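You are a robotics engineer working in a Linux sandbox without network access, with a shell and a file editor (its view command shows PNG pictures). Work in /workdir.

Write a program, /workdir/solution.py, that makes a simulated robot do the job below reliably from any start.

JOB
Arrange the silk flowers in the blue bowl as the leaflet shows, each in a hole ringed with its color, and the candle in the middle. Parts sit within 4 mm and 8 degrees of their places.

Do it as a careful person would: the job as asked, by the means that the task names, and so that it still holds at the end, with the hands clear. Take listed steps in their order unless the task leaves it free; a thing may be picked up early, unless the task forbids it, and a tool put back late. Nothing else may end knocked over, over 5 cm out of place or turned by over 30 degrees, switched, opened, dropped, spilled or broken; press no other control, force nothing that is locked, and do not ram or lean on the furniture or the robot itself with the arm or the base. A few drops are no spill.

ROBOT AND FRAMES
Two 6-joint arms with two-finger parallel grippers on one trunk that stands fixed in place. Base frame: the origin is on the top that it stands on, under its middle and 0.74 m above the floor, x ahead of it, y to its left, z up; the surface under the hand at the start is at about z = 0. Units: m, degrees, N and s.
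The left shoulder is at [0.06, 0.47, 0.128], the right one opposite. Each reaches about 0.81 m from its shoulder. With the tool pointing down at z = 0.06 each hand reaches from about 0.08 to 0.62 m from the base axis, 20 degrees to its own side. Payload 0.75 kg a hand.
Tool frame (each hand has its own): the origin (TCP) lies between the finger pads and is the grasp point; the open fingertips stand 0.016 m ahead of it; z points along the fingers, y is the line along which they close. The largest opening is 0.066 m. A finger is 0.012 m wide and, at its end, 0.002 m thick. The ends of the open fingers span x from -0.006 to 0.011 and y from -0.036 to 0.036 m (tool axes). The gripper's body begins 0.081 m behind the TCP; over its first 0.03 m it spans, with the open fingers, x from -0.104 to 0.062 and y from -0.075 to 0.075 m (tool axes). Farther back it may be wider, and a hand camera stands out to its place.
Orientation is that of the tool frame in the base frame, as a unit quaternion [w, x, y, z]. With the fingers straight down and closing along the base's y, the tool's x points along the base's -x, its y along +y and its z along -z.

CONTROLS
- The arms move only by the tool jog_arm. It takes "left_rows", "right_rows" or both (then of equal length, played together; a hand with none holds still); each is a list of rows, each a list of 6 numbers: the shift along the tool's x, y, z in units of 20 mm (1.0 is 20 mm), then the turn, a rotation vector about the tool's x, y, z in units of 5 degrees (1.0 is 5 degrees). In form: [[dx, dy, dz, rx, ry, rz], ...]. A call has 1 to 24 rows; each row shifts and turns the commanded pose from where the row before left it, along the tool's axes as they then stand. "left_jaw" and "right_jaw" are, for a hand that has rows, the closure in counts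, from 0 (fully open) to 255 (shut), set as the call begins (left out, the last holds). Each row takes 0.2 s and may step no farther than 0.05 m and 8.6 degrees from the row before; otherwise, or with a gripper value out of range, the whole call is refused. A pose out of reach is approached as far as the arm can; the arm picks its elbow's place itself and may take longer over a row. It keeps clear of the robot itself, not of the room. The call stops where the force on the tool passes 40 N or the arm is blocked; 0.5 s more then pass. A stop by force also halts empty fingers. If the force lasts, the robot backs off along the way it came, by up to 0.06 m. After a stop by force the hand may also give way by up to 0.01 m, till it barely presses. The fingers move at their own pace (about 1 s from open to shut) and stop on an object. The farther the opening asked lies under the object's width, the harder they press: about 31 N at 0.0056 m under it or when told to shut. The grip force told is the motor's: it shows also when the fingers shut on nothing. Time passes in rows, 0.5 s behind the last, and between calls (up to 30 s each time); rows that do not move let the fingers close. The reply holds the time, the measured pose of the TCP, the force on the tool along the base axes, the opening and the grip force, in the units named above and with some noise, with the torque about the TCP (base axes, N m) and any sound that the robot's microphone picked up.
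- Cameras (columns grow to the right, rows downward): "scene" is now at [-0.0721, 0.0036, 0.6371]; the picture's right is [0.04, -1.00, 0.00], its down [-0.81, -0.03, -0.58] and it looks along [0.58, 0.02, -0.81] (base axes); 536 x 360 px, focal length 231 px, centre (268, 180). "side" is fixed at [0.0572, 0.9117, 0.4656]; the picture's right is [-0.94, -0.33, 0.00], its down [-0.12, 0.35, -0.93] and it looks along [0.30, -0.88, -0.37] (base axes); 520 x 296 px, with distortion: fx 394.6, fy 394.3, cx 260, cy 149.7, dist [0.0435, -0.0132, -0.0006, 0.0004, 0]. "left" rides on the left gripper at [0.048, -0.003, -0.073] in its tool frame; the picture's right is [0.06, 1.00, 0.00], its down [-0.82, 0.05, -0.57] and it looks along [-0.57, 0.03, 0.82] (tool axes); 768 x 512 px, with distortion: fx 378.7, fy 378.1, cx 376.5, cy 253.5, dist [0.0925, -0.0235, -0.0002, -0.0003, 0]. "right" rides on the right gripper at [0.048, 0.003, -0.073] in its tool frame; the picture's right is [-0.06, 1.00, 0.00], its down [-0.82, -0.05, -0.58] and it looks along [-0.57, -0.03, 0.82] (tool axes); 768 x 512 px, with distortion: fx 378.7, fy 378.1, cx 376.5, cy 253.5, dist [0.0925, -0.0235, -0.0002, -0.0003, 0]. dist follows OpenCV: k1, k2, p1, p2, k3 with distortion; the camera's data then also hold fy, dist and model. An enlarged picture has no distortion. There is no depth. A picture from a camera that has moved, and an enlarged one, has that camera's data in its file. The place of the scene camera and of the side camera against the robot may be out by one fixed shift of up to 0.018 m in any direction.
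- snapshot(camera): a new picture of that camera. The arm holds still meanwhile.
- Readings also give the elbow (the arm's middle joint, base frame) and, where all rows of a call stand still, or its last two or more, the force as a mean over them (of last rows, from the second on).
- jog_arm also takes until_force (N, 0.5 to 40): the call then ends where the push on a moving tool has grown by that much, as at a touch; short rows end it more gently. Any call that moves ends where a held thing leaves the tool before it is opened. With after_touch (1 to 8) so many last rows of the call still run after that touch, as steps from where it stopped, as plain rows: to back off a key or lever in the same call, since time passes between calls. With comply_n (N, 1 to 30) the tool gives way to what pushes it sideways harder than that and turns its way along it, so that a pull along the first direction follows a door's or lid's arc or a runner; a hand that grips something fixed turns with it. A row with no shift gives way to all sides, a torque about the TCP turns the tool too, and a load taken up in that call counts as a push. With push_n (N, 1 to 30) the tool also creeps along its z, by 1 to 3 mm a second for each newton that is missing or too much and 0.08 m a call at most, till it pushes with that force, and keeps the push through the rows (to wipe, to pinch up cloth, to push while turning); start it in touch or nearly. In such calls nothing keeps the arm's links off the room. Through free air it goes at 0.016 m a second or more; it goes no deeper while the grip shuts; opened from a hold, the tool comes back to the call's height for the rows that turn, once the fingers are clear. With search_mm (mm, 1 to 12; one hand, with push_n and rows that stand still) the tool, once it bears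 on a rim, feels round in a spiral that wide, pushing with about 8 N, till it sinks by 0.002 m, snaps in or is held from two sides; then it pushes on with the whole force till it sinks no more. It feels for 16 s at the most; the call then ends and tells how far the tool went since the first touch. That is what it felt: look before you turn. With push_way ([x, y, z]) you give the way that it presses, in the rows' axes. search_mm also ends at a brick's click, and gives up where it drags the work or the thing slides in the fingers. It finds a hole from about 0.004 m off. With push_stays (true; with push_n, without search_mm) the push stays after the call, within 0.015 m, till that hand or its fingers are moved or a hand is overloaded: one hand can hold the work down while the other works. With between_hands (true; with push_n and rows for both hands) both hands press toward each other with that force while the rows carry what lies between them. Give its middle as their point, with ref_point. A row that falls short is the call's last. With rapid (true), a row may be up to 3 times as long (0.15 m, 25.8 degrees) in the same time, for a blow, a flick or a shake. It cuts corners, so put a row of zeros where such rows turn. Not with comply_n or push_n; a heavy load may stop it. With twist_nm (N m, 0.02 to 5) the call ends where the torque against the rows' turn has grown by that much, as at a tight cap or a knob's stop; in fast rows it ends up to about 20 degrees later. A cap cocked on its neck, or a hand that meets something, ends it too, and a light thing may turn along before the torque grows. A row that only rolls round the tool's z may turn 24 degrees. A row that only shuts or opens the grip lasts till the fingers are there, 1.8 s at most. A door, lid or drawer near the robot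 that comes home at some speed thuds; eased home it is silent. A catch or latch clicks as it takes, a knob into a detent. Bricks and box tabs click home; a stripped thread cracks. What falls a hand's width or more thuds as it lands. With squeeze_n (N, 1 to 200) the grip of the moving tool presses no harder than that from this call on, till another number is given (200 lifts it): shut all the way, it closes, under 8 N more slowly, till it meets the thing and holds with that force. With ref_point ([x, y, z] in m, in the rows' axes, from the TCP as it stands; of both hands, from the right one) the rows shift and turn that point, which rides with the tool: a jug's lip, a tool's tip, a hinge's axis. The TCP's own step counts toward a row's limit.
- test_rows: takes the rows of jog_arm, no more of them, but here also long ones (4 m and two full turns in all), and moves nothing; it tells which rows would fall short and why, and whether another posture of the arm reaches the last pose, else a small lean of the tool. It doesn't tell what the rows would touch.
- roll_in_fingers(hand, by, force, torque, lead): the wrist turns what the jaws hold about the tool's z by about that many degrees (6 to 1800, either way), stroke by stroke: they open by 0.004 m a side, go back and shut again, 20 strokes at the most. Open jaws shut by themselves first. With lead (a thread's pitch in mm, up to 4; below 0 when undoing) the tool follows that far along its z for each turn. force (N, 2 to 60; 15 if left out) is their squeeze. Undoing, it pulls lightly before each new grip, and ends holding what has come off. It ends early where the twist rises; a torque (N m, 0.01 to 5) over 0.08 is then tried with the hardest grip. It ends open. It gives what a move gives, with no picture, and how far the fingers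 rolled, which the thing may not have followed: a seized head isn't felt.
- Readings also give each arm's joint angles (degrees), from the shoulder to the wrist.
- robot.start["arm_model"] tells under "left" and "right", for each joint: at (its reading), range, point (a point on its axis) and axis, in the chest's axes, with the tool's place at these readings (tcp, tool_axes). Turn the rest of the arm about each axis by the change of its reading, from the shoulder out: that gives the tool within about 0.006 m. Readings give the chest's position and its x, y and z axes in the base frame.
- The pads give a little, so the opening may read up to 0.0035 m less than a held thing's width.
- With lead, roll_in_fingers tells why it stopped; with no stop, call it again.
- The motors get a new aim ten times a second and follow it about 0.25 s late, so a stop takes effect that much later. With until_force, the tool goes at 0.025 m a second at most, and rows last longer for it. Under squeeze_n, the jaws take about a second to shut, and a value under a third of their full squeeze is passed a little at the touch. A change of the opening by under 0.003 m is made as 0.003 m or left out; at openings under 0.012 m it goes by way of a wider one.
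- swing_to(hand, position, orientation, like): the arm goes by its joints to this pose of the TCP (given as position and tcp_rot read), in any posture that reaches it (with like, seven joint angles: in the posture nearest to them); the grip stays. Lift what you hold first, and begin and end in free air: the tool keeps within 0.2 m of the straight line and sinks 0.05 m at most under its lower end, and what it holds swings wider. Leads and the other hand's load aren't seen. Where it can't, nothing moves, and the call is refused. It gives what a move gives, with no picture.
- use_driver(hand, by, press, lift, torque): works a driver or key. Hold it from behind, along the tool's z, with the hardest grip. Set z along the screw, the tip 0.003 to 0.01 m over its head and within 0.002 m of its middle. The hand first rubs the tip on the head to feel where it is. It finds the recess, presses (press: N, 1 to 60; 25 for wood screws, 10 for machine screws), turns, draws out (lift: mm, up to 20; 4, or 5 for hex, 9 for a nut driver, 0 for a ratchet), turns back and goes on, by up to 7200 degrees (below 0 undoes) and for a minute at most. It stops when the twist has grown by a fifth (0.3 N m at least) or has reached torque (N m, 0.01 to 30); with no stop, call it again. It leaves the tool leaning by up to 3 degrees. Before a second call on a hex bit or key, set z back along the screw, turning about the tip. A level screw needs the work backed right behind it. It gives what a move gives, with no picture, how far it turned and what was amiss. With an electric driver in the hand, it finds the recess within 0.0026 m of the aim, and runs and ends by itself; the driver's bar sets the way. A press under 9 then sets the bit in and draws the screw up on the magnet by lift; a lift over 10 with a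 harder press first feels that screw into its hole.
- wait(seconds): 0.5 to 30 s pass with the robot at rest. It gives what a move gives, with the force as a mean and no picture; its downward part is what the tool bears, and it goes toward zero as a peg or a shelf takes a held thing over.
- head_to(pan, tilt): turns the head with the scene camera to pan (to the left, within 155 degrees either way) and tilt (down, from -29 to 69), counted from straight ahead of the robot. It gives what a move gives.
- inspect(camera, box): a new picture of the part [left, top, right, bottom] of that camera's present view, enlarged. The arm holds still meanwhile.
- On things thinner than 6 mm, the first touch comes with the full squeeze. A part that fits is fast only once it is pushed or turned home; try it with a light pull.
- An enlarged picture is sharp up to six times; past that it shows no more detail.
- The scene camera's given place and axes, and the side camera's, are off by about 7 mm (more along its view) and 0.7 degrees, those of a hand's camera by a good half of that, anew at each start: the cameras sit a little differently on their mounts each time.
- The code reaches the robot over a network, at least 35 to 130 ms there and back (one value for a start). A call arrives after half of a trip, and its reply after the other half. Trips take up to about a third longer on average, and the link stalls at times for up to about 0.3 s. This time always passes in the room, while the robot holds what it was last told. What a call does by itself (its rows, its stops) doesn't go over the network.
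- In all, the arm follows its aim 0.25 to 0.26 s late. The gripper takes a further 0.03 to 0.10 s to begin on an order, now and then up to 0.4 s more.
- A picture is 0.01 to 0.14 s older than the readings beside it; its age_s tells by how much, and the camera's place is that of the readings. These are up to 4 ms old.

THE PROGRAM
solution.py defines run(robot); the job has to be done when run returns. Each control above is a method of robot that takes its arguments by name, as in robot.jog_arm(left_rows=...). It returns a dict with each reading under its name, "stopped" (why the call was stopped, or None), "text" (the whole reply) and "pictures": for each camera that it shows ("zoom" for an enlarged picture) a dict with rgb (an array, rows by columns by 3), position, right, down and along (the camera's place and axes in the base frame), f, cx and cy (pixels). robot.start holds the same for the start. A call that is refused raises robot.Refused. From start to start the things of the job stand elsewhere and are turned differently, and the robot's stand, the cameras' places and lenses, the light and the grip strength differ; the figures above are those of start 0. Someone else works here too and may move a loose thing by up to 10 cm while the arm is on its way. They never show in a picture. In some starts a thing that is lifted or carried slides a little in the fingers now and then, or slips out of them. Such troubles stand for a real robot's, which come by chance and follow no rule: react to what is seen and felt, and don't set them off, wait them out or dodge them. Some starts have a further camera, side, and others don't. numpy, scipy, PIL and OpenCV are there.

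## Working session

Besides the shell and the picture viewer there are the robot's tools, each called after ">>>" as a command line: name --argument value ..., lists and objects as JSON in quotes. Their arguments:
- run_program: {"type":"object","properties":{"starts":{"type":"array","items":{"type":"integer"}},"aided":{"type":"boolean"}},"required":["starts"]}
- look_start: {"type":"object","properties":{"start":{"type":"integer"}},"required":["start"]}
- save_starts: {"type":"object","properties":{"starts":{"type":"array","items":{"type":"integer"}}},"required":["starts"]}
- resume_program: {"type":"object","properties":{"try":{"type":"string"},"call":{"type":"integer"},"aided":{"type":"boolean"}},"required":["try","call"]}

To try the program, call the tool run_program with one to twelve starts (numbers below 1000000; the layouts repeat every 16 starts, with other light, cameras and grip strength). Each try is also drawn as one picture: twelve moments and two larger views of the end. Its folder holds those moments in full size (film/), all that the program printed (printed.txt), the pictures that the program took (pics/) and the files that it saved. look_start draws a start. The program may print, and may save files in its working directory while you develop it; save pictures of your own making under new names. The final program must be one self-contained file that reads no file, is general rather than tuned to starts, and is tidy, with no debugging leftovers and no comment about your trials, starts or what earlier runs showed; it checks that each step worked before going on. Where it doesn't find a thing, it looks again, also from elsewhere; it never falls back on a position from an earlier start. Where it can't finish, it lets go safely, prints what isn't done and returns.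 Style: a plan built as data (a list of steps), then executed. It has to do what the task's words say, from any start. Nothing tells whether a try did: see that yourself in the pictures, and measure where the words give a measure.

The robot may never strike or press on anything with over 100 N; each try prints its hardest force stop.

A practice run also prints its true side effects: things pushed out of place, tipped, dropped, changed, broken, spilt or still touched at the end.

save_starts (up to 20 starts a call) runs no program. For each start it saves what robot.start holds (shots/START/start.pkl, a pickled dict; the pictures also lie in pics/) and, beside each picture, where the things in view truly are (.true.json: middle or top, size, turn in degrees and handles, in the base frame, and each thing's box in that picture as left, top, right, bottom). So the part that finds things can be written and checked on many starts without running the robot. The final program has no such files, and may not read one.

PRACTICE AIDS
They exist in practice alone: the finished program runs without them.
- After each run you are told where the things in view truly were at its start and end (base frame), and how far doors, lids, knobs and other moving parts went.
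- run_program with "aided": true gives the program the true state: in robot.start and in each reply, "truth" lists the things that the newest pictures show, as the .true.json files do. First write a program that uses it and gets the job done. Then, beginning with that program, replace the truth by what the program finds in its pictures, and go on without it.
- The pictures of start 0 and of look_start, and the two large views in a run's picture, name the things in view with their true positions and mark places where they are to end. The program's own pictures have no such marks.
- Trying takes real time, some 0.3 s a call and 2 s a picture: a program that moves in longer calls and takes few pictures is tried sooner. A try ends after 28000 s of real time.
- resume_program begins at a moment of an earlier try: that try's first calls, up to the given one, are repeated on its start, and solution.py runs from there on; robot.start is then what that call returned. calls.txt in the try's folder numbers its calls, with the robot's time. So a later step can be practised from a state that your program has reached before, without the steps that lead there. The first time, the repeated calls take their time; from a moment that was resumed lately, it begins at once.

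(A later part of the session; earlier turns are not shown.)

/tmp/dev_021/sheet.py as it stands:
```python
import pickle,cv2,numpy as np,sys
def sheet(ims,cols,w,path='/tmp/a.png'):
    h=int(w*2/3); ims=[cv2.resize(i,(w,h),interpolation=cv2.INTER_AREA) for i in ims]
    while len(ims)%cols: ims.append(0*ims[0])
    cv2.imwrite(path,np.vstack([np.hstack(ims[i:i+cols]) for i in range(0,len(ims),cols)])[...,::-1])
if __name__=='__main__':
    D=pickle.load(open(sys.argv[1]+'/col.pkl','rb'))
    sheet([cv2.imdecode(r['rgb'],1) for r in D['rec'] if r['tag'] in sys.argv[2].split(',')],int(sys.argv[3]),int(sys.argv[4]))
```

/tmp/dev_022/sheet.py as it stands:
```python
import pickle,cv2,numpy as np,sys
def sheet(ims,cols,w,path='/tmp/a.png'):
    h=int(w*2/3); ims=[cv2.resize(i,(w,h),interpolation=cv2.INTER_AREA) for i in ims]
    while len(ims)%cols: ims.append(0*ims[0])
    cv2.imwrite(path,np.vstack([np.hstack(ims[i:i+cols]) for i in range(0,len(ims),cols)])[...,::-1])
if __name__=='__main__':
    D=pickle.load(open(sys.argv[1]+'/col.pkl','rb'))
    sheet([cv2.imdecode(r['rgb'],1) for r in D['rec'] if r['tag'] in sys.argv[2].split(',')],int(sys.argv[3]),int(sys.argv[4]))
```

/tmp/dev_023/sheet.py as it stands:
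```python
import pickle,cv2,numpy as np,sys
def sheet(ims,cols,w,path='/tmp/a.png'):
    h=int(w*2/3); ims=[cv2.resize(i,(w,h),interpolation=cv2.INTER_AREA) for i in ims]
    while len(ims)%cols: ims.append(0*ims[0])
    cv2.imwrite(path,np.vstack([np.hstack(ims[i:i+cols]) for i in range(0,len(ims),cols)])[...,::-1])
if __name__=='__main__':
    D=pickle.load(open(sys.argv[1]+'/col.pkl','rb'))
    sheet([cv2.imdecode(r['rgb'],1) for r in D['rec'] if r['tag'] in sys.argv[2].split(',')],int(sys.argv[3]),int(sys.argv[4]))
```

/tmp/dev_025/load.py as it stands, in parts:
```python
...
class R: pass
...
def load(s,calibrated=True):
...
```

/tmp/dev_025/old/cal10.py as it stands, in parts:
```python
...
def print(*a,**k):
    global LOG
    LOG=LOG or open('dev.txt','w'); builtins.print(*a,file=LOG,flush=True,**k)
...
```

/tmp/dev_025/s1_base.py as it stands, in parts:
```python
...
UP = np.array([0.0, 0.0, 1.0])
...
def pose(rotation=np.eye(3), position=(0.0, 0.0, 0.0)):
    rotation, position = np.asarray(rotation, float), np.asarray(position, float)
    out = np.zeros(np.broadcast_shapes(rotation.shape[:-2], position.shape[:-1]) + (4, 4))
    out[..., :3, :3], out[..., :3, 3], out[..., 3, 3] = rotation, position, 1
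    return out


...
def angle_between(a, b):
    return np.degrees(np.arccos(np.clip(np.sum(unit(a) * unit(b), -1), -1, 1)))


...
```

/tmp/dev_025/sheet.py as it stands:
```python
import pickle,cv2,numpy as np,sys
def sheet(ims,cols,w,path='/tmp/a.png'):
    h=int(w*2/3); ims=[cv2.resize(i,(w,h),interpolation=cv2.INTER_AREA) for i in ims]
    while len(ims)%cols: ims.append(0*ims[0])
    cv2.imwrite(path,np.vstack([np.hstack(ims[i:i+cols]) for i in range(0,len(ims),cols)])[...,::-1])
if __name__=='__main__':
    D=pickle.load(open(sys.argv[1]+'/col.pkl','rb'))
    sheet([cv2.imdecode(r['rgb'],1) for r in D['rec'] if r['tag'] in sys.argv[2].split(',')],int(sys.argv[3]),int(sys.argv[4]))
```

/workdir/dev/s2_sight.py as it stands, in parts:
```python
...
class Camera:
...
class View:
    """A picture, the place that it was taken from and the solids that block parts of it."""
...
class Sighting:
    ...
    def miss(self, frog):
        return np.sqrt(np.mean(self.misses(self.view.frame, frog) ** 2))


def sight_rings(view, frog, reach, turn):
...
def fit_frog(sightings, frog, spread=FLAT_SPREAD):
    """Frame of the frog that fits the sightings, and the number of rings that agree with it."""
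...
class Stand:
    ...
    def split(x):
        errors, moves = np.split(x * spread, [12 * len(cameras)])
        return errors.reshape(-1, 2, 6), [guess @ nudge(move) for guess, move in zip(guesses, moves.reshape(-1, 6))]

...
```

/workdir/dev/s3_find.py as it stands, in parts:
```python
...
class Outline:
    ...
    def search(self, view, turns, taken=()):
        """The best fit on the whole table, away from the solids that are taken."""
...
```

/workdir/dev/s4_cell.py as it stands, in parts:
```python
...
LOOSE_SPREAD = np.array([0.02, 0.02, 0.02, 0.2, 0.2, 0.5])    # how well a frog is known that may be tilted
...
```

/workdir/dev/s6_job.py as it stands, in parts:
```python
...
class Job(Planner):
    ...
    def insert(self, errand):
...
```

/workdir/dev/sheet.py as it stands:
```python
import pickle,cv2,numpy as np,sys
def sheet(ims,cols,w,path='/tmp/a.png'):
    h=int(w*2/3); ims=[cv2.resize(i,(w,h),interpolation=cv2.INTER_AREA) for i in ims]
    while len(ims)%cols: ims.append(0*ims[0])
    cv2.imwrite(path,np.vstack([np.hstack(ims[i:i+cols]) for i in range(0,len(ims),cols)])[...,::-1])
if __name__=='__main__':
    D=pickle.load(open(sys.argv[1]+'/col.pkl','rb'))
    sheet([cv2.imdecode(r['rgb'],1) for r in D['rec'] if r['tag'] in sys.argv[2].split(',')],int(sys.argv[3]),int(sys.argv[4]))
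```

>>> run_program --starts '[124,125,126,127,128,129,130,131,132,133,134,135]'

```text
start 124: the program ran to its end; ended at 1281 s after 697 calls; force stops 0; side effects: none; picture: runs/031_start124/film.png
truly, at the start (base frame, m): footed bowl middle [0.244, -0.073, 0.036], turned -161.0 degrees; flower frog middle [0.168, 0.201, 0.027], turned 118.0 degrees; white silk chrysanthemum middle [0.467, -0.165, 0.016], turned -143.0 degrees; red silk rose middle [0.292, -0.559, 0.013], turned 82.0 degrees; white silk chrysanthemum middle [0.461, 0.224, 0.016], turned 94.0 degrees; red silk rose middle [0.072, -0.296, 0.013], turned 1.0 degrees; white silk chrysanthemum middle [0.365, 0.09, 0.016], turned -108.0 degrees; red silk rose middle [0.461, -0.265, 0.013], turned -132.0 degrees; yellow silk tulip middle [0.432, -0.447, 0.011], turned -37.0 degrees; yellow silk tulip middle [0.389, -0.095, 0.011], turned -73.0 degrees; yellow silk tulip middle [0.669, -0.519, 0.011], turned -153.0 degrees; taper candle middle [0.38, 0.318, 0.102], turned -90.0 degrees; stem holder middle [0.37, -0.33, 0.018], turned -90.0 degrees; stem holder middle [0.26, -0.33, 0.018], turned -90.0 degrees; stem holder middle [0.38, 0.25, 0.018], turned -90.0 degrees
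truly, at the end (base frame, m): footed bowl middle [0.244, -0.073, 0.036], turned -161.0 degrees; flower frog middle [0.243, -0.072, 0.074], turned -77.0 degrees; white silk chrysanthemum middle [0.257, -0.131, 0.105], turned -25.0 degrees; red silk rose middle [0.2, -0.114, 0.106], turned -44.0 degrees; white silk chrysanthemum middle [0.287, -0.031, 0.105], turned -153.0 degrees; red silk rose middle [0.301, -0.088, 0.106], turned 87.0 degrees; white silk chrysanthemum middle [0.185, -0.056, 0.105], turned -169.0 degrees; red silk rose middle [0.231, -0.013, 0.105], turned 0.0 degrees; yellow silk tulip middle [0.201, -0.083, 0.138], turned 118.0 degrees; yellow silk tulip middle [0.253, -0.031, 0.138], turned 40.0 degrees; yellow silk tulip middle [0.273, -0.104, 0.138], turned -127.0 degrees; taper candle middle [0.244, -0.073, 0.172], turned -103.0 degrees; stem holder middle [0.26, -0.33, 0.018], turned -90.0 degrees; stem holder middle [0.37, -0.33, 0.018], turned -90.0 degrees
calibrate on the frog: the frog did not stay in sight at one place
put the frog into the bowl: the left arm was stopped on its way (stopped in row 7 (left hand): the held thing left the tool; the commanded pose is now the measured one)
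set yellow tulip 3: no loose yellow tulip is in sight
The centerpiece is done.

start 125: the program ran to its end; ended at 1068 s after 586 calls; force stops 0; side effects: none; picture: runs/031_start125/film.png
truly, at the start (base frame, m): footed bowl middle [0.362, 0.079, 0.036], turned 2.0 degrees; flower frog middle [0.241, 0.252, 0.027], turned 94.0 degrees; white silk chrysanthemum middle [0.501, -0.203, 0.016], turned -131.0 degrees; red silk rose middle [0.219, 0.06, 0.013], turned 154.0 degrees; white silk chrysanthemum middle [0.372, 0.558, 0.016], turned 5.0 degrees; red silk rose middle [0.289, -0.182, 0.067], turned 63.0 degrees; white silk chrysanthemum middle [0.251, 0.41, 0.016], turned 88.0 degrees; red silk rose middle [0.124, -0.188, 0.013], turned -14.0 degrees; yellow silk tulip middle [0.388, -0.043, 0.011], turned -40.0 degrees; yellow silk tulip middle [0.351, -0.4, 0.011], turned 131.0 degrees; yellow silk tulip middle [0.415, -0.423, 0.016], turned -117.0 degrees; taper candle middle [0.364, 0.412, 0.102], turned -76.0 degrees; stem holder middle [0.291, -0.217, 0.018], turned -87.0 degrees; stem holder middle [0.38, 0.346, 0.018], turned -76.0 degrees; stem holder middle [0.4, -0.211, 0.018], turned -87.0 degrees; centerpiece leaflet middle [0.585, 0.086, 0.133], turned -93.0 degrees
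truly, at the end (base frame, m): footed bowl middle [0.362, 0.079, 0.036], turned 2.0 degrees; flower frog middle [0.363, 0.079, 0.074], turned -135.0 degrees; white silk chrysanthemum middle [0.32, 0.036, 0.105], turned 151.0 degrees; red silk rose middle [0.305, 0.093, 0.106], turned -63.0 degrees; white silk chrysanthemum middle [0.347, 0.137, 0.105], turned -73.0 degrees; red silk rose middle [0.379, 0.022, 0.106], turned 48.0 degrees; white silk chrysanthemum middle [0.421, 0.063, 0.105], turned -92.0 degrees; red silk rose middle [0.404, 0.122, 0.106], turned 177.0 degrees; yellow silk tulip middle [0.404, 0.091, 0.138], turned -37.0 degrees; yellow silk tulip middle [0.352, 0.037, 0.138], turned 158.0 degrees; yellow silk tulip middle [0.333, 0.109, 0.138], turned -42.0 degrees; taper candle middle [0.363, 0.078, 0.172], turned -84.0 degrees; stem holder middle [0.379, 0.346, 0.018], turned -76.0 degrees
The centerpiece is done.

start 126: the program ran to its end; ended at 1063 s after 580 calls; force stops 0; side effects: none; picture: runs/031_start126/film.png
truly, at the start (base frame, m): footed bowl middle [0.367, 0.103, 0.036], turned -80.0 degrees; flower frog middle [0.08, 0.205, 0.027], turned 6.0 degrees; white silk chrysanthemum middle [0.183, -0.19, 0.016], turned -167.0 degrees; red silk rose middle [0.383, -0.335, 0.029], turned 158.0 degrees; white silk chrysanthemum middle [0.291, 0.522, 0.016], turned -14.0 degrees; red silk rose middle [0.514, -0.169, 0.013], turned -50.0 degrees; white silk chrysanthemum middle [0.404, 0.292, 0.016], turned 80.0 degrees; red silk rose middle [0.19, 0.069, 0.013], turned -55.0 degrees; yellow silk tulip middle [0.388, -0.046, 0.011], turned 88.0 degrees; yellow silk tulip middle [0.257, -0.364, 0.011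], turned 108.0 degrees; yellow silk tulip middle [0.185, -0.073, 0.011], turned 178.0 degrees; taper candle middle [0.272, 0.447, 0.102], turned -67.0 degrees; stem holder middle [0.37, -0.18, 0.018], turned -90.0 degrees; stem holder middle [0.26, -0.18, 0.018], turned -90.0 degrees; centerpiece leaflet middle [0.63, 0.161, 0.133], turned -92.0 degrees; stem holder middle [0.299, 0.384, 0.018], turned -67.0 degrees
truly, at the end (base frame, m): footed bowl middle [0.367, 0.103, 0.036], turned -80.0 degrees; flower frog middle [0.367, 0.102, 0.074], turned 105.0 degrees; white silk chrysanthemum middle [0.426, 0.087, 0.105], turned -63.0 degrees; red silk rose middle [0.383, 0.045, 0.106], turned 72.0 degrees; white silk chrysanthemum middle [0.324, 0.059, 0.105], turned -151.0 degrees; red silk rose middle [0.31, 0.118, 0.106], turned 2.0 degrees; white silk chrysanthemum middle [0.351, 0.16, 0.105], turned -76.0 degrees; red silk rose middle [0.41, 0.144, 0.106], turned -121.0 degrees; yellow silk tulip middle [0.354, 0.062, 0.138], turned 71.0 degrees; yellow silk tulip middle [0.336, 0.131, 0.138], turned 148.0 degrees; yellow silk tulip middle [0.408, 0.114, 0.138], turned -19.0 degrees; taper candle middle [0.367, 0.102, 0.172], turned -71.0 degrees; stem holder middle [0.298, 0.384, 0.018], turned -67.0 degrees
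The centerpiece is done.

start 127: the program ran to its end; ended at 1104 s after 585 calls; force stops 0; side effects: none; picture: runs/031_start127/film.png
truly, at the start (base frame, m): footed bowl middle [0.238, 0.202, 0.036], turned 5.0 degrees; flower frog middle [0.058, 0.249, 0.027], turned -23.0 degrees; white silk chrysanthemum middle [0.107, -0.103, 0.016], turned 90.0 degrees; red silk rose middle [0.409, 0.194, 0.013], turned 51.0 degrees; white silk chrysanthemum middle [0.228, 0.503, 0.016], turned 117.0 degrees; red silk rose middle [0.385, 0.009, 0.013], turned 14.0 degrees; white silk chrysanthemum middle [0.392, 0.5, 0.016], turned 90.0 degrees; red silk rose middle [0.334, 0.109, 0.014], turned -71.0 degrees; yellow silk tulip middle [0.44, -0.109, 0.011], turned 21.0 degrees; yellow silk tulip middle [0.439, -0.27, 0.011], turned 83.0 degrees; yellow silk tulip middle [0.37, -0.214, 0.011], turned 2.0 degrees; taper candle middle [0.326, 0.504, 0.102], turned -89.0 degrees; stem holder middle [0.327, 0.436, 0.018], turned -89.0 degrees; stem holder middle [0.32, -0.13, 0.018], turned -90.0 degrees; stem holder middle [0.199, -0.132, 0.018], turned -97.0 degrees; centerpiece leaflet middle [0.583, 0.13, 0.133], turned -91.0 degrees
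truly, at the end (base frame, m): footed bowl middle [0.238, 0.202, 0.036], turned 5.0 degrees; flower frog middle [0.239, 0.201, 0.074], turned -1.0 degrees; white silk chrysanthemum middle [0.208, 0.15, 0.105], turned 128.0 degrees; red silk rose middle [0.179, 0.2, 0.106], turned -77.0 degrees; white silk chrysanthemum middle [0.299, 0.201, 0.105], turned -152.0 degrees; red silk rose middle [0.269, 0.253, 0.106], turned -169.0 degrees; white silk chrysanthemum middle [0.21, 0.254, 0.105], turned -12.0 degrees; red silk rose middle [0.269, 0.147, 0.105], turned -109.0 degrees; yellow silk tulip middle [0.238, 0.158, 0.138], turned 145.0 degrees; yellow silk tulip middle [0.202, 0.222, 0.138], turned 163.0 degrees; yellow silk tulip middle [0.277, 0.222, 0.138], turned -14.0 degrees; taper candle middle [0.239, 0.201, 0.172], turned 144.0 degrees; stem holder middle [0.327, 0.436, 0.018], turned -89.0 degrees
The centerpiece is done.

start 128: the program ran to its end; ended at 1487 s after 824 calls; force stops 0; side effects: none; picture: runs/031_start128/film.png
truly, at the start (base frame, m): footed bowl middle [0.421, 0.144, 0.036], turned -83.0 degrees; flower frog middle [0.254, 0.382, 0.027], turned -116.0 degrees; white silk chrysanthemum middle [0.331, -0.287, 0.016], turned -130.0 degrees; red silk rose middle [0.256, -0.058, 0.013], turned -177.0 degrees; white silk chrysanthemum middle [0.519, 0.317, 0.016], turned -89.0 degrees; red silk rose middle [0.125, 0.104, 0.013], turned -104.0 degrees; white silk chrysanthemum middle [0.424, 0.289, 0.016], turned -112.0 degrees; red silk rose middle [0.504, -0.25, 0.013], turned 39.0 degrees; yellow silk tulip middle [0.521, -0.104, 0.011], turned -178.0 degrees; yellow silk tulip middle [0.418, -0.296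, 0.011], turned 93.0 degrees; yellow silk tulip middle [0.234, -0.248, 0.011], turned -156.0 degrees; taper candle middle [0.434, 0.517, 0.102], turned -83.0 degrees; stem holder middle [0.31, -0.13, 0.018], turned -90.0 degrees; stem holder middle [0.42, -0.13, 0.018], turned -90.0 degrees; centerpiece leaflet middle [0.673, 0.18, 0.133], turned -87.0 degrees; stem holder middle [0.442, 0.45, 0.018], turned -83.0 degrees
truly, at the end (base frame, m): footed bowl middle [0.421, 0.144, 0.036], turned -83.0 degrees; flower frog middle [0.422, 0.144, 0.074], turned -15.0 degrees; white silk chrysanthemum middle [0.38, 0.101, 0.105], turned 62.0 degrees; red silk rose middle [0.464, 0.189, 0.105], turned 122.0 degrees; white silk chrysanthemum middle [0.481, 0.13, 0.105], turned -97.0 degrees; red silk rose middle [0.364, 0.158, 0.106], turned -63.0 degrees; white silk chrysanthemum middle [0.406, 0.202, 0.105], turned 2.0 degrees; red silk rose middle [0.44, 0.087, 0.106], turned 29.0 degrees; yellow silk tulip middle [0.391, 0.172, 0.138], turned 163.0 degrees; yellow silk tulip middle [0.412, 0.102, 0.138], turned 174.0 degrees; yellow silk tulip middle [0.463, 0.155, 0.138], turned -8.0 degrees; taper candle middle [0.423, 0.144, 0.172], turned 133.0 degrees; stem holder middle [0.441, 0.449, 0.018], turned -82.0 degrees
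set red rose 2: the fingers did not close on the red rose
set the candle: the candle is not where it was seen
The centerpiece is done.

start 129: the program ran to its end; ended at 1117 s after 622 calls; force stops 0; side effects: none; picture: runs/031_start129/film.png
truly, at the start (base frame, m): footed bowl middle [0.237, 0.162, 0.036], turned -18.0 degrees; flower frog middle [0.449, 0.133, 0.027], turned -56.0 degrees; white silk chrysanthemum middle [0.262, -0.283, 0.016], turned 180.0 degrees; red silk rose middle [0.114, -0.081, 0.013], turned -22.0 degrees; white silk chrysanthemum middle [0.326, 0.429, 0.016], turned 54.0 degrees; red silk rose middle [0.472, -0.041, 0.013], turned 45.0 degrees; white silk chrysanthemum middle [0.476, 0.279, 0.016], turned -108.0 degrees; red silk rose middle [0.51, -0.19, 0.013], turned -164.0 degrees; yellow silk tulip middle [0.158, 0.023, 0.011], turned -52.0 degrees; yellow silk tulip middle [0.14, -0.177, 0.011], turned -2.0 degrees; yellow silk tulip middle [0.294, -0.358, 0.01], turned -134.0 degrees; taper candle middle [0.418, 0.442, 0.102], turned -89.0 degrees; stem holder middle [0.232, -0.117, 0.018], turned -100.0 degrees; stem holder middle [0.407, -0.214, 0.018], turned -84.0 degrees; stem holder middle [0.418, 0.374, 0.018], turned -89.0 degrees; centerpiece leaflet middle [0.664, 0.026, 0.133], turned -91.0 degrees
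truly, at the end (base frame, m): footed bowl middle [0.237, 0.162, 0.036], turned -18.0 degrees; flower frog middle [0.238, 0.162, 0.074], turned 15.0 degrees; white silk chrysanthemum middle [0.296, 0.177, 0.105], turned 78.0 degrees; red silk rose middle [0.252, 0.22, 0.106], turned -153.0 degrees; white silk chrysanthemum middle [0.223, 0.104, 0.105], turned -121.0 degrees; red silk rose middle [0.18, 0.145, 0.105], turned -88.0 degrees; white silk chrysanthemum middle [0.195, 0.205, 0.105], turned -28.0 degrees; red silk rose middle [0.282, 0.121, 0.106], turned 58.0 degrees; yellow silk tulip middle [0.268, 0.193, 0.138], turned -8.0 degrees; yellow silk tulip middle [0.25, 0.121, 0.138], turned -171.0 degrees; yellow silk tulip middle [0.197, 0.174, 0.138], turned -5.0 degrees; taper candle middle [0.237, 0.163, 0.172], turned 82.0 degrees; stem holder middle [0.418, 0.374, 0.018], turned -89.0 degrees
set white chrysanthemum 3: the right arm was stopped on its way (stopped in row 18 (right hand): the held thing left the tool; the commanded pose is now the measured one)
The centerpiece is done.

start 130: the program ran to its end; ended at 1302 s after 707 calls; force stops 0; side effects: none; picture: runs/031_start130/film.png
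truly, at the start (base frame, m): footed bowl middle [0.348, 0.023, 0.036], turned -9.0 degrees; flower frog middle [0.269, 0.21, 0.027], turned -96.0 degrees; white silk chrysanthemum middle [0.217, -0.339, 0.016], turned -138.0 degrees; red silk rose middle [0.188, -0.124, 0.017], turned -156.0 degrees; white silk chrysanthemum middle [0.516, 0.356, 0.016], turned -97.0 degrees; red silk rose middle [0.303, -0.433, 0.013], turned 136.0 degrees; white silk chrysanthemum middle [0.305, 0.371, 0.016], turned -55.0 degrees; red silk rose middle [0.528, -0.397, 0.013], turned 101.0 degrees; yellow silk tulip middle [0.197, -0.076, 0.011], turned 126.0 degrees; yellow silk tulip middle [0.601, -0.258, 0.01], turned -153.0 degrees; yellow silk tulip middle [0.574, -0.299, 0.011], turned 24.0 degrees; taper candle middle [0.432, 0.398, 0.102], turned -94.0 degrees; stem holder middle [0.29, -0.255, 0.018], turned -85.0 degrees; stem holder middle [0.42, -0.23, 0.018], turned -90.0 degrees; stem holder middle [0.428, 0.33, 0.018], turned -94.0 degrees; centerpiece leaflet middle [0.67, 0.074, 0.133], turned -93.0 degrees
truly, at the end (base frame, m): footed bowl middle [0.348, 0.023, 0.036], turned -9.0 degrees; flower frog middle [0.349, 0.023, 0.074], turned -119.0 degrees; white silk chrysanthemum middle [0.318, 0.075, 0.105], turned 17.0 degrees; red silk rose middle [0.377, 0.076, 0.106], turned -167.0 degrees; white silk chrysanthemum middle [0.319, -0.029, 0.105], turned -102.0 degrees; red silk rose middle [0.381, -0.027, 0.106], turned 40.0 degrees; white silk chrysanthemum middle [0.41, 0.024, 0.105], turned -103.0 degrees; red silk rose middle [0.29, 0.022, 0.106], turned -19.0 degrees; yellow silk tulip middle [0.386, 0.045, 0.138], turned -29.0 degrees; yellow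 silk tulip middle [0.349, -0.019, 0.138], turned 10.0 degrees; yellow silk tulip middle [0.311, 0.043, 0.138], turned 85.0 degrees; taper candle middle [0.349, 0.023, 0.172], turned -164.0 degrees
put the frog into the bowl: the frog does not come to rest in the bowl
The centerpiece is done.

start 131: the program ran to its end; ended at 72 s after 156 calls; force stops 0; side effects: none; picture: runs/031_start131/film.png
truly, at the start (base frame, m): footed bowl middle [0.244, 0.087, 0.036], turned 112.0 degrees; flower frog middle [0.238, 0.28, 0.027], turned -79.0 degrees; white silk chrysanthemum middle [0.294, -0.368, 0.016], turned -8.0 degrees; red silk rose middle [0.13, -0.06, 0.013], turned -88.0 degrees; white silk chrysanthemum middle [0.198, 0.373, 0.016], turned 76.0 degrees; red silk rose middle [0.188, -0.327, 0.013], turned 89.0 degrees; white silk chrysanthemum middle [0.438, 0.275, 0.016], turned 40.0 degrees; red silk rose middle [0.157, -0.159, 0.013], turned 7.0 degrees; yellow silk tulip middle [0.457, 0.194, 0.011], turned 146.0 degrees; yellow silk tulip middle [0.352, -0.348, 0.011], turned 21.0 degrees; yellow silk tulip middle [0.462, -0.241, 0.011], turned -173.0 degrees; taper candle middle [0.371, 0.5, 0.102], turned -88.0 degrees; stem holder middle [0.26, -0.18, 0.018], turned -90.0 degrees; stem holder middle [0.37, -0.18, 0.018], turned -90.0 degrees; centerpiece leaflet middle [0.624, 0.142, 0.133], turned -88.0 degrees; stem holder middle [0.373, 0.432, 0.018], turned -88.0 degrees
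truly, at the end (base frame, m): footed bowl middle [0.244, 0.087, 0.036], turned 112.0 degrees; flower frog middle [0.238, 0.28, 0.027], turned -79.0 degrees; white silk chrysanthemum middle [0.294, -0.368, 0.016], turned -8.0 degrees; red silk rose middle [0.13, -0.06, 0.013], turned -88.0 degrees; white silk chrysanthemum middle [0.198, 0.373, 0.016], turned 76.0 degrees; red silk rose middle [0.188, -0.327, 0.013], turned 89.0 degrees; white silk chrysanthemum middle [0.438, 0.275, 0.016], turned 40.0 degrees; red silk rose middle [0.157, -0.159, 0.013], turned 7.0 degrees; yellow silk tulip middle [0.457, 0.194, 0.011], turned 146.0 degrees; yellow silk tulip middle [0.352, -0.348, 0.011], turned 21.0 degrees; yellow silk tulip middle [0.462, -0.241, 0.011], turned -173.0 degrees; taper candle middle [0.371, 0.5, 0.102], turned -88.0 degrees; stem holder middle [0.373, 0.432, 0.018], turned -88.0 degrees
look over the table: the bowl and the frog are not both to be seen
look over the table: the bowl and the frog are not both to be seen
look over the table: the bowl and the frog are not both to be seen
look over the table: the bowl and the frog are not both to be seen
look over the table: the bowl and the frog are not both to be seen
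look over the table: the bowl and the frog are not both to be seen
look over the table: the bowl and the frog are not both to be seen
look over the table: the bowl and the frog are not both to be seen
look over the table: the bowl and the frog are not both to be seen
look over the table: the bowl and the frog are not both to be seen
Not done: look over the table; calibrate on the frog; put the frog into the bowl; calibrate on the frog in the bowl and find the flowers; set white chrysanthemum 1; set white chrysanthemum 2; set white chrysanthemum 3; set red rose 1; set red rose 2; set red rose 3; set yellow tulip 1; set yellow tulip 2; set yellow tulip 3; set the candle; check the centerpiece and take the hands away

start 132: the program ran to its end; ended at 1038 s after 568 calls; force stops 0; side effects: none; picture: runs/031_start132/film.png
truly, at the start (base frame, m): footed bowl middle [0.295, 0.124, 0.036], turned -171.0 degrees; flower frog middle [0.285, 0.331, 0.027], turned 140.0 degrees; white silk chrysanthemum middle [0.175, -0.316, 0.016], turned -53.0 degrees; red silk rose middle [0.378, -0.094, 0.013], turned -58.0 degrees; white silk chrysanthemum middle [0.344, 0.484, 0.016], turned -110.0 degrees; red silk rose middle [0.404, -0.467, 0.013], turned 69.0 degrees; white silk chrysanthemum middle [0.491, 0.325, 0.016], turned -49.0 degrees; red silk rose middle [0.554, -0.262, 0.013], turned 121.0 degrees; yellow silk tulip middle [0.481, 0.022, 0.011], turned -161.0 degrees; yellow silk tulip middle [0.466, -0.402, 0.011], turned 113.0 degrees; yellow silk tulip middle [0.176, -0.232, 0.011], turned 23.0 degrees; taper candle middle [0.414, 0.441, 0.102], turned -86.0 degrees; stem holder middle [0.261, -0.217, 0.018], turned -85.0 degrees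; stem holder middle [0.385, -0.274, 0.018], turned -82.0 degrees; stem holder middle [0.419, 0.373, 0.018], turned -86.0 degrees; centerpiece leaflet middle [0.676, 0.043, 0.133], turned -92.0 degrees
truly, at the end (base frame, m): footed bowl middle [0.295, 0.124, 0.036], turned -171.0 degrees; flower frog middle [0.293, 0.124, 0.074], turned 134.0 degrees; white silk chrysanthemum middle [0.251, 0.167, 0.105], turned 58.0 degrees; red silk rose middle [0.31, 0.181, 0.106], turned -89.0 degrees; white silk chrysanthemum middle [0.352, 0.139, 0.105], turned -117.0 degrees; red silk rose middle [0.337, 0.082, 0.106], turned 46.0 degrees; white silk chrysanthemum middle [0.277, 0.065, 0.105], turned -89.0 degrees; red silk rose middle [0.236, 0.109, 0.106], turned -2.0 degrees; yellow silk tulip middle [0.323, 0.154, 0.138], turned -21.0 degrees; yellow silk tulip middle [0.305, 0.082, 0.138], turned -151.0 degrees; yellow silk tulip middle [0.252, 0.135, 0.138], turned 118.0 degrees; taper candle middle [0.294, 0.123, 0.172], turned 122.0 degrees; stem holder middle [0.418, 0.373, 0.018], turned -86.0 degrees
The centerpiece is done.

start 133: the program ran to its end; ended at 1270 s after 685 calls; force stops 0; side effects: none; picture: runs/031_start133/film.png
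truly, at the start (base frame, m): footed bowl middle [0.378, 0.119, 0.036], turned 95.0 degrees; flower frog middle [0.149, 0.276, 0.027], turned -115.0 degrees; white silk chrysanthemum middle [0.515, -0.152, 0.016], turned -108.0 degrees; red silk rose middle [0.222, -0.534, 0.014], turned -163.0 degrees; white silk chrysanthemum middle [0.373, 0.536, 0.016], turned -4.0 degrees; red silk rose middle [0.323, -0.403, 0.016], turned -70.0 degrees; white silk chrysanthemum middle [0.542, 0.342, 0.052], turned -46.0 degrees; red silk rose middle [0.188, -0.017, 0.013], turned 74.0 degrees; yellow silk tulip middle [0.416, -0.383, 0.011], turned 83.0 degrees; yellow silk tulip middle [0.306, -0.043, 0.011], turned -141.0 degrees; yellow silk tulip middle [0.362, -0.461, 0.011], turned -91.0 degrees; taper candle middle [0.406, 0.464, 0.102], turned -70.0 degrees; stem holder middle [0.363, -0.258, 0.018], turned -84.0 degrees; stem holder middle [0.228, -0.222, 0.018], turned -96.0 degrees; stem holder middle [0.429, 0.4, 0.018], turned -70.0 degrees; centerpiece leaflet middle [0.64, 0.133, 0.133], turned -84.0 degrees
truly, at the end (base frame, m): footed bowl middle [0.378, 0.119, 0.036], turned 95.0 degrees; flower frog middle [0.379, 0.119, 0.074], turned -120.0 degrees; white silk chrysanthemum middle [0.35, 0.067, 0.105], turned 91.0 degrees; red silk rose middle [0.407, 0.067, 0.106], turned -177.0 degrees; white silk chrysanthemum middle [0.349, 0.172, 0.105], turned -65.0 degrees; red silk rose middle [0.318, 0.118, 0.105], turned -103.0 degrees; white silk chrysanthemum middle [0.439, 0.12, 0.105], turned 77.0 degrees; red silk rose middle [0.407, 0.171, 0.106], turned -175.0 degrees; yellow silk tulip middle [0.378, 0.076, 0.138], turned -169.0 degrees; yellow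 silk tulip middle [0.415, 0.142, 0.138], turned -17.0 degrees; yellow silk tulip middle [0.342, 0.14, 0.138], turned -55.0 degrees; taper candle middle [0.379, 0.12, 0.172], turned 134.0 degrees
set yellow tulip 2: the yellow tulip is not where it was seen
The centerpiece is done.

start 134: the program ran to its end; ended at 1072 s after 582 calls; force stops 0; side effects: none; picture: runs/031_start134/film.png
truly, at the start (base frame, m): footed bowl middle [0.238, 0.05, 0.036], turned 74.0 degrees; flower frog middle [0.24, 0.27, 0.027], turned -39.0 degrees; white silk chrysanthemum middle [0.278, -0.394, 0.016], turned -170.0 degrees; red silk rose middle [0.511, -0.106, 0.013], turned -162.0 degrees; white silk chrysanthemum middle [0.54, 0.347, 0.016], turned 90.0 degrees; red silk rose middle [0.135, -0.165, 0.013], turned -156.0 degrees; white silk chrysanthemum middle [0.273, 0.407, 0.016], turned -150.0 degrees; red silk rose middle [0.538, -0.029, 0.013], turned -156.0 degrees; yellow silk tulip middle [0.497, 0.118, 0.011], turned 132.0 degrees; yellow silk tulip middle [0.374, -0.39, 0.011], turned -49.0 degrees; yellow silk tulip middle [0.501, -0.263, 0.011], turned 142.0 degrees; taper candle middle [0.464, 0.437, 0.102], turned -77.0 degrees; stem holder middle [0.302, -0.22, 0.018], turned -92.0 degrees; stem holder middle [0.411, -0.223, 0.018], turned -92.0 degrees; stem holder middle [0.48, 0.371, 0.018], turned -77.0 degrees; centerpiece leaflet middle [0.669, 0.05, 0.133], turned -90.0 degrees
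truly, at the end (base frame, m): footed bowl middle [0.239, 0.05, 0.036], turned 74.0 degrees; flower frog middle [0.239, 0.05, 0.074], turned 76.0 degrees; white silk chrysanthemum middle [0.254, 0.108, 0.105], turned 93.0 degrees; red silk rose middle [0.298, 0.067, 0.105], turned 14.0 degrees; white silk chrysanthemum middle [0.283, 0.008, 0.105], turned -138.0 degrees; red silk rose middle [0.226, -0.008, 0.106], turned 51.0 degrees; white silk chrysanthemum middle [0.181, 0.033, 0.105], turned 179.0 degrees; red silk rose middle [0.198, 0.093, 0.106], turned -12.0 degrees; yellow silk tulip middle [0.208, 0.019, 0.138], turned 63.0 degrees; yellow silk tulip middle [0.229, 0.09, 0.138], turned 164.0 degrees; yellow silk tulip middle [0.28, 0.036, 0.138], turned -163.0 degrees; taper candle middle [0.239, 0.049, 0.172], turned -115.0 degrees
The centerpiece is done.

start 135: the program ran to its end; ended at 1165 s after 631 calls; force stops 0; side effects: none; picture: runs/031_start135/film.png
truly, at the start (base frame, m): footed bowl middle [0.282, 0.113, 0.036], turned 3.0 degrees; flower frog middle [0.096, 0.261, 0.027], turned 138.0 degrees; white silk chrysanthemum middle [0.393, -0.388, 0.016], turned -161.0 degrees; red silk rose middle [0.42, 0.063, 0.013], turned 1.0 degrees; white silk chrysanthemum middle [0.35, 0.552, 0.016], turned -9.0 degrees; red silk rose middle [0.558, -0.239, 0.013], turned -156.0 degrees; white silk chrysanthemum middle [0.371, 0.254, 0.016], turned 2.0 degrees; red silk rose middle [0.195, -0.039, 0.013], turned 120.0 degrees; yellow silk tulip middle [0.287, -0.487, 0.01], turned -173.0 degrees; yellow silk tulip middle [0.238, -0.318, 0.011], turned 42.0 degrees; yellow silk tulip middle [0.477, -0.35, 0.011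], turned -23.0 degrees; taper candle middle [0.383, 0.457, 0.102], turned -99.0 degrees; stem holder middle [0.352, -0.205, 0.018], turned -95.0 degrees; stem holder middle [0.372, 0.39, 0.018], turned -99.0 degrees; stem holder middle [0.462, -0.216, 0.018], turned -95.0 degrees; centerpiece leaflet middle [0.626, 0.1, 0.133], turned -91.0 degrees
truly, at the end (base frame, m): footed bowl middle [0.282, 0.113, 0.036], turned 3.0 degrees; flower frog middle [0.282, 0.112, 0.074], turned 135.0 degrees; white silk chrysanthemum middle [0.239, 0.153, 0.105], turned 70.0 degrees; red silk rose middle [0.296, 0.17, 0.106], turned -172.0 degrees; white silk chrysanthemum middle [0.267, 0.053, 0.105], turned -153.0 degrees; red silk rose middle [0.225, 0.096, 0.106], turned 16.0 degrees; white silk chrysanthemum middle [0.341, 0.127, 0.105], turned -117.0 degrees; red silk rose middle [0.326, 0.071, 0.106], turned 47.0 degrees; yellow silk tulip middle [0.312, 0.142, 0.138], turned 150.0 degrees; yellow silk tulip middle [0.241, 0.123, 0.138], turned 144.0 degrees; yellow silk tulip middle [0.294, 0.07, 0.138], turned -150.0 degrees; taper candle middle [0.283, 0.112, 0.172], turned 163.0 degrees; stem holder middle [0.372, 0.39, 0.018], turned -99.0 degrees
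The centerpiece is done.
```

```bash
cd /workdir/dev; head -30 ../runs/031_start131/dev.txt | cut -c1-200; ls ../runs/031_start131/pics | head -12; python - <<'EOF'
import cv2,glob,numpy as np,sys
sys.path.insert(0,'.')
from sheet import sheet
ps=sorted(glob.glob('../runs/031_start131/pics/*.png'))[:6]
sheet([cv2.imread(p)[...,::-1].copy() for p in ps],3,600)
EOF
```

```text
[0|0|0s] STEP look over the table 0
[2|2|3s]    bearings left [ 0.4 -0.5 -2.5]
[5|5|8s]    bearings right [ 0.3  0.8 -2.9]
[8|8|13s]   bowl [0.2503 0.082 ] 0.8386836907802483
[9|10|13s]   frog [0.2362 0.264  0.03  ] [0.2432 0.2697 0.0275] [0.0025 0.0019 1.    ] 4
[10|12|13s]   frog [0.196  0.2614 0.03  ] [0.2174 0.2645 0.0298] [ 0.0004 -0.0001  1.    ] 2
[11|14|13s]   frog [0.2092 0.3019 0.03  ] [0.2097 0.3066 0.0299] [0.0003 0.0007 1.    ] 2
[13|16|14s]   bowl [0.2541 0.0841] 0.8420612873175205
[14|18|14s]   frog [0.2405 0.2665 0.03  ] [0.2471 0.2724 0.028 ] [0.0028 0.0022 1.    ] 6
[15|20|14s]   frog [0.1991 0.2633 0.03  ] [0.2128 0.2434 0.0298] [0.0001 0.     1.    ] 2
[16|22|14s]   frog [0.2125 0.3056 0.03  ] [0.2137 0.3096 0.0299] [0.0002 0.0007 1.    ] 2
[18|24|17s]   bowl [0.2488 0.0798] 0.8511807979681553
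[19|26|17s]   frog [0.235  0.2627 0.03  ] [0.2436 0.2696 0.0247] [0.0021 0.0018 1.    ] 6
[20|28|17s]   frog [0.221  0.2718 0.03  ] [0.2434 0.2695 0.025 ] [0.0022 0.0019 1.    ] 5
[21|30|17s]   frog [0.2353 0.2625 0.03  ] [0.2435 0.2696 0.0249] [0.0021 0.0019 1.    ] 6
[21|30|17s] SETBACK Setback('the bowl and the frog are not both to be seen') 
[21|30|17s] STEP look over the table 1
[23|32|19s]   bowl [0.2502 0.0819] 0.8387678097455928
[24|34|19s]   frog [0.2363 0.2639 0.03  ] [0.2431 0.2698 0.0275] [0.0025 0.0019 1.    ] 5
[25|36|19s]   frog [0.2331 0.2684 0.03  ] [0.2431 0.2698 0.0275] [0.0025 0.0019 1.    ] 5
[26|38|19s]   frog [0.1949 0.2595 0.03  ] [0.2173 0.2646 0.0298] [ 0.0004 -0.0001  1.    ] 2
[28|40|20s]   bowl [0.2536 0.0843] 0.830246546329596
[29|42|20s]   frog [0.2401 0.2672 0.03  ] [0.2471 0.2723 0.028 ] [0.0028 0.0022 1.    ] 6
[30|44|20s]   frog [0.2003 0.2614 0.03  ] [0.2213 0.2674 0.0298] [ 0.0005 -0.0002  1.    ] 2
[31|46|20s]   frog [0.2135 0.3051 0.03  ] [0.2137 0.3096 0.0299] [0.0002 0.0007 1.    ] 2
[33|48|23s]   bowl [0.2485 0.0806] 0.8156660275581554
[34|50|23s]   frog [0.235  0.2627 0.03  ] [0.2434 0.2696 0.0249] [0.0021 0.0019 1.    ] 6
[35|52|23s]   frog [0.2231 0.2706 0.03  ] [0.2434 0.2695 0.0251] [0.0022 0.0019 1.    ] 5
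[36|54|23s]   frog [0.2346 0.2627 0.03  ] [0.2435 0.2696 0.0248] [0.0021 0.0019 1.    ] 6
[36|54|23s] SETBACK Setback('the bowl and the frog are not both to be seen') 
000_left.json
000_left.png
000_right.json
000_right.png
000_scene.json
000_scene.png
000_side.json
000_side.png
010_scene.json
010_scene.png
011_zoom.json
011_zoom.png
```

View /tmp/a.png

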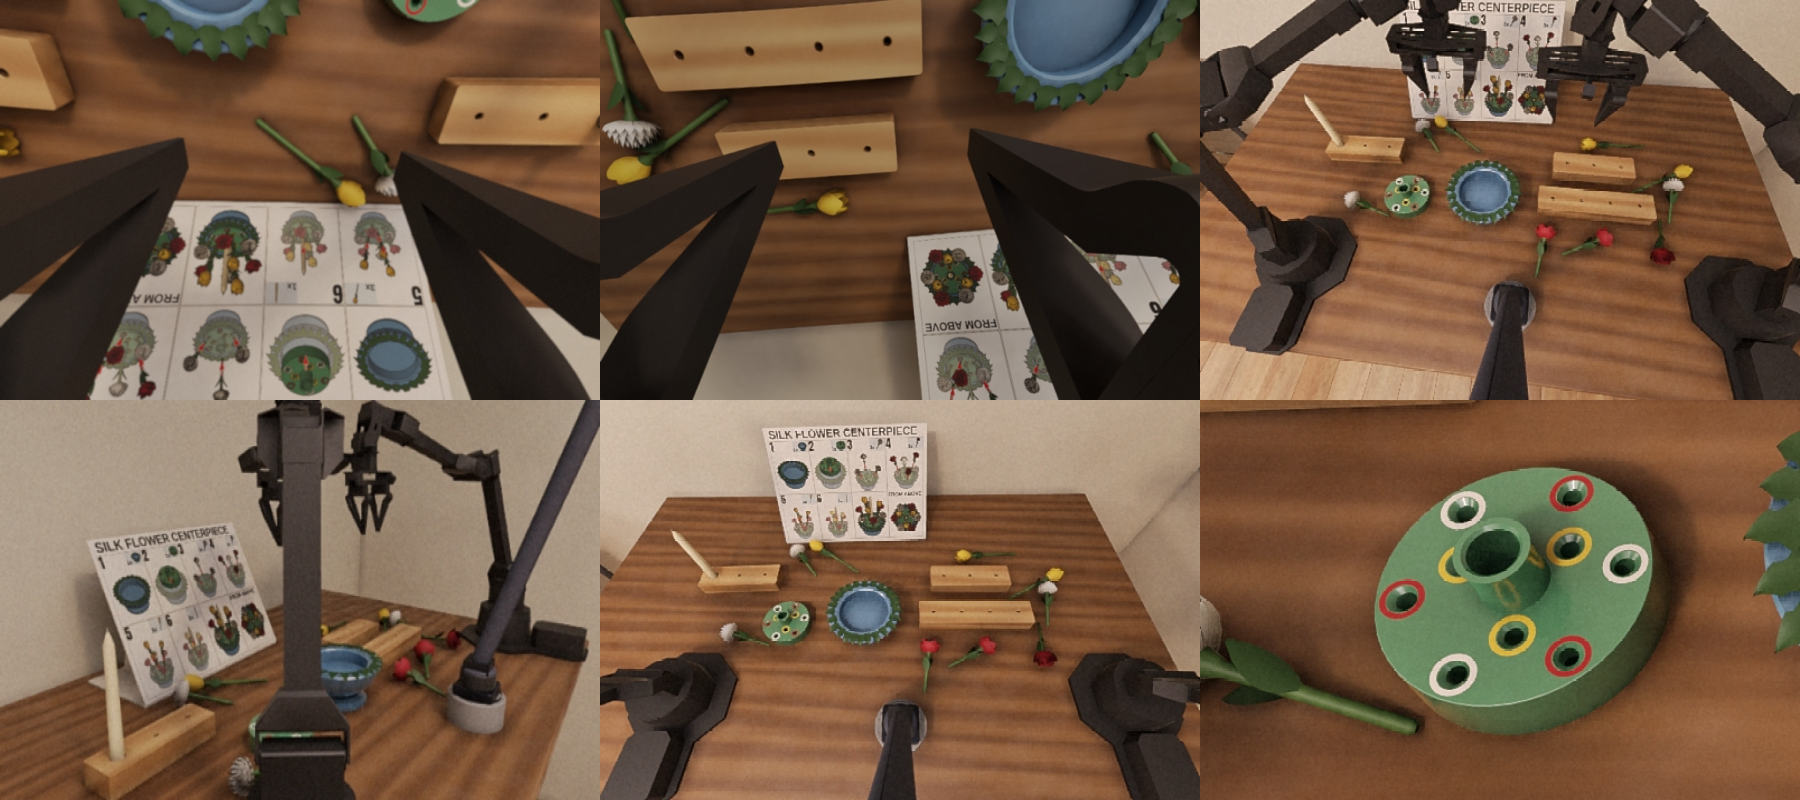

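```bash
cd /workdir/dev; cat > tfirst.py <<'EOF'
exec(open('/workdir/dev/load.py').read())
np.set_printoptions(precision=3)
import glob,re
def pic(p):
    j=json.load(open(p[:-4]+'.json')); j['rgb']=cv2.imread(p)[...,::-1].copy(); return j
for d in sorted(glob.glob('../runs/0[23]*_start*')):
    if not os.path.exists(d+'/dev.txt'): continue
    m=re.search(r'frog \[([^\]]*)\] \[[^\]]*\] \[[^\]]*\] (\d+)',open(d+'/dev.txt').read()[:2000])
    if not m: continue
    z=sorted(glob.glob(d+'/pics/*_zoom.png'))[0]
    r=R(); r.start={'pictures':{'scene':pic(d+'/pics/000_scene.png')}}
    v=View(Camera(r,'scene'),pic(z),[])
    frog=pose(position=np.array(m.group(1).split(),float))
    for reach,turn in ((0.03,60),(0.004,4)):
        s=sight_rings(v,frog,reach,turn); frog,n=fit_frog([s],frog)
    f2,n2=fit_frog([s],frog,LOOSE_SPREAD)
    print(d[8:],'rings',len(s.rings),'flat',n,'loose',n2,'dz',round((f2[2,3]-0.03)*1000),'tilt',angle_between(f2[:3,2],UP).round(1),'miss',round(s.miss(frog)*1000,2),round(s.miss(f2)*1000,2))
EOF
python tfirst.py | awk '{print}' | sort -k9,9n | awk 'NR<=12 || NR>60' | head -40; python tfirst.py | awk '{c[$3" "$5" "$7]++} END{for(k in c)print k,c[k]}'
```

```text
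031_start131 rings 8 flat 4 loose 8 dz -20 tilt 1.2 miss 0.91 0.04
023_start88 rings 8 flat 5 loose 8 dz -18 tilt 0.5 miss 0.74 0.05
031_start125 rings 8 flat 7 loose 8 dz -17 tilt 0.4 miss 0.66 0.05
023_start91 rings 8 flat 8 loose 8 dz -15 tilt 0.3 miss 0.59 0.03
022_start73 rings 8 flat 8 loose 8 dz -14 tilt 0.7 miss 0.59 0.03
023_start81 rings 8 flat 8 loose 8 dz -13 tilt 0.2 miss 0.51 0.05
024_start105 rings 8 flat 8 loose 8 dz -13 tilt 0.5 miss 0.53 0.03
026_start113 rings 8 flat 8 loose 8 dz -13 tilt 0.5 miss 0.48 0.04
031_start134 rings 8 flat 8 loose 8 dz -13 tilt 0.6 miss 0.51 0.04
021_start32 rings 8 flat 8 loose 8 dz -12 tilt 0.2 miss 0.43 0.06
021_start34 rings 8 flat 8 loose 8 dz -12 tilt 0.6 miss 0.49 0.03
031_start129 rings 8 flat 8 loose 8 dz -10 tilt 0.2 miss 0.38 0.04
8 5 8 1
8 8 8 48
8 6 8 1
9 9 9 4
8 4 8 1
8 7 8 1
```

```bash
cd /workdir/dev; for s in 124 128 130 133; do echo "== $s"; grep -B7 -A1 "SETBACK" ../runs/031_start$s/dev.txt | grep -v "path\|approach" | cut -c1-210; done
```

```text
== 124
[49|57|102s]   calibrated [('s', 8, np.float64(0.03)), ('l', 6, np.float64(0.11)), ('l', 7, np.float64(0.07))] [0.166 0.195 0.03 ] [[-0.9, 0.4, -0.4, 3.7, 1.3, -2.0], [0.0, -0.0, 0.0, 0.0, -0.0, 0.0]]
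[49|57|102s] SETBACK Setback('the frog did not stay in sight at one place') 
[49|57|102s] STEP calibrate on the frog 1
--
[110|134|208s]    advance -16 [-0.5 -0.   1.7] [-0.7  0.2  1.2] [ 0.1  0.3  0.1 -0.1 -0.2  0.3] 0.5
[111|135|209s]    advance -6 [-0.8 -0.   1.2] [ 0.1 -1.1  0.8] [ 0.2  0.4 -0.1 -0.2 -0.   0.5] 0.1
[112|136|210s]    advance 0 [-0.2  0.1  0.5] [-0.4 -0.4  1.2] [ 0.2  0.2 -0.1 -0.3  0.1  0.5] 0.5
[112|136|210s]   at grasp [-0.2  0.1  0.5] [-0.4 -0.4  1.2]
[113|137|212s]   grip 0.0275 0.0274
[114|138|214s] STOPPED stopped in row 7 (left hand): the held thing left the tool; the commanded pose is now the measured one
[114|138|214s] SETBACK Setback('the left arm was stopped on its way (stopped in row 7 (left hand): the held thing left the tool; the commanded pose is now the measured one)') 
[114|138|214s] STEP put the frog into the bowl 1
--
[527|593|968s]    advance 17 [-0.5 -0.   0.3] [ 0.9 -0.1 -0.3] [-0.  -0.   0.  -0.1 -0.   0. ] -1.3
[528|594|970s]    advance 22 [-0.6  0.2 -0.4] [0.3 0.3 0.8] [-0.1  0.  -0.2 -0.1  0.1  0. ] 1.1
[529|595|971s]    advance 26 [-0.2  0.1 -3.2] [ 1.  -1.2  4.8] [-0.1 -0.2 -0.2  0.1  0.3  0.3] 5.1
[529|595|971s]   pushed 22.8 True [ 1.  -1.2  4.8] 0.0242
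[531|597|975s]    seated yellow tulip 150 frog [ 0.2418 -0.0742  0.0776]
[532|598|975s]     shows right yellow tulip 1.0 1.0 82.0
[532|598|975s] STEP set yellow tulip 3 0
[532|598|975s] SETBACK Setback('no loose yellow tulip is in sight') 
[532|598|975s] STEP set yellow tulip 3 1
== 128
[334|374|588s]    advance -16 [ 0.4  1.  -2.8] [ 5.7  1.3 -1. ] [-0.1 -0.1 -0.3 -0.1  0.   0. ] -0.1
[335|375|590s]    advance -6 [ 3.4  1.2 -3.9] [ 4.7  0.  -0.2] [-0.  -0.5 -0.1  0.2  0.1  0.2] 0.7
[336|376|591s]    advance 0 [ 1.2  0.7 -1.8] [ 3.1  0.9 -0.3] [-0.  -0.5  0.4  0.1 -0.4 -0.3] 0.6
[337|377|592s]    advance 0 [ 2.1 -0.7 -2.5] [-3.8 -1.2 -0.1] [-0.1 -0.5  0.3  0.   0.1 -0.3] 0.2
[337|377|592s]   at grasp [ 1.8 -1.2 -2.5] [-3.8 -1.2 -0.1]
[338|378|594s]   grip 0.0065 0.032
[339|379|597s] SETBACK Setback('the fingers did not close on the red rose') 
[339|379|597s] STEP set red rose 2 1
--
[730|812|1321s]    seated yellow tulip 30 frog [0.4291 0.1474 0.0738]
[731|813|1321s]     shows right yellow tulip 1.0 1.0 71.0
[731|813|1321s] STEP set the candle 0
[731|813|1321s]   plan candle take [4.] put [4.] both [[8.0]]
[738|820|1338s] SETBACK Setback('the candle is not where it was seen') 
[738|820|1338s] STEP set the candle 1
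== 130
[114|131|198s]   frog by hand 3 [ 0.  -0.2 -0.2] 0.5
[115|132|200s]    advance -30 [0.4 0.6 0.6] [ 1.2 -0.6 -4.8] [-0.   0.1 -0.1  0.  -0.1 -0. ] 1.2
[116|133|201s]    advance -24 [0.8 0.9 0.3] [ 1.  -1.4 -4.9] [-0.1  0.   0.   0.1 -0.3 -0. ] 1.1
[117|134|202s]    advance -18 [ 1.1  0.9 -3.1] [ 1.1 -0.1 -4. ] [-0.1 -0.1 -0.4  0.1  0.1  0. ] 2.0
[118|135|204s]    advance -11 [ 1.7  0.6 -8.9] [2.6 0.4 9. ] [-0.3 -0.7 -0.3  0.4  0.2  0. ] 15.0
[118|135|204s]   frog down [ 1.9 -0.3 19.9] True [ 4.4 -1.9 15. ]
[119|136|206s] SETBACK Setback('the frog does not come to rest in the bowl') 
[119|136|206s] STEP put the frog into the bowl 1
== 133
[477|524|875s]   pushed 24.7 True [-1.5 -2.3  7.1] 0.0247
[479|526|880s]    seated yellow tulip 270 frog [0.3779 0.1163 0.0745]
[480|527|880s]     shows right yellow tulip 1.0 1.0 81.0
[480|527|880s] STEP set yellow tulip 2 0
[480|527|880s]   plan yellow tulip take [3.4 3.1] put [4. 4.] both [[-inf, 7.4], [7.1, 7.1]]
[485|532|890s] SETBACK Setback('the yellow tulip is not where it was seen') 
[485|532|890s] STEP set yellow tulip 2 1
```

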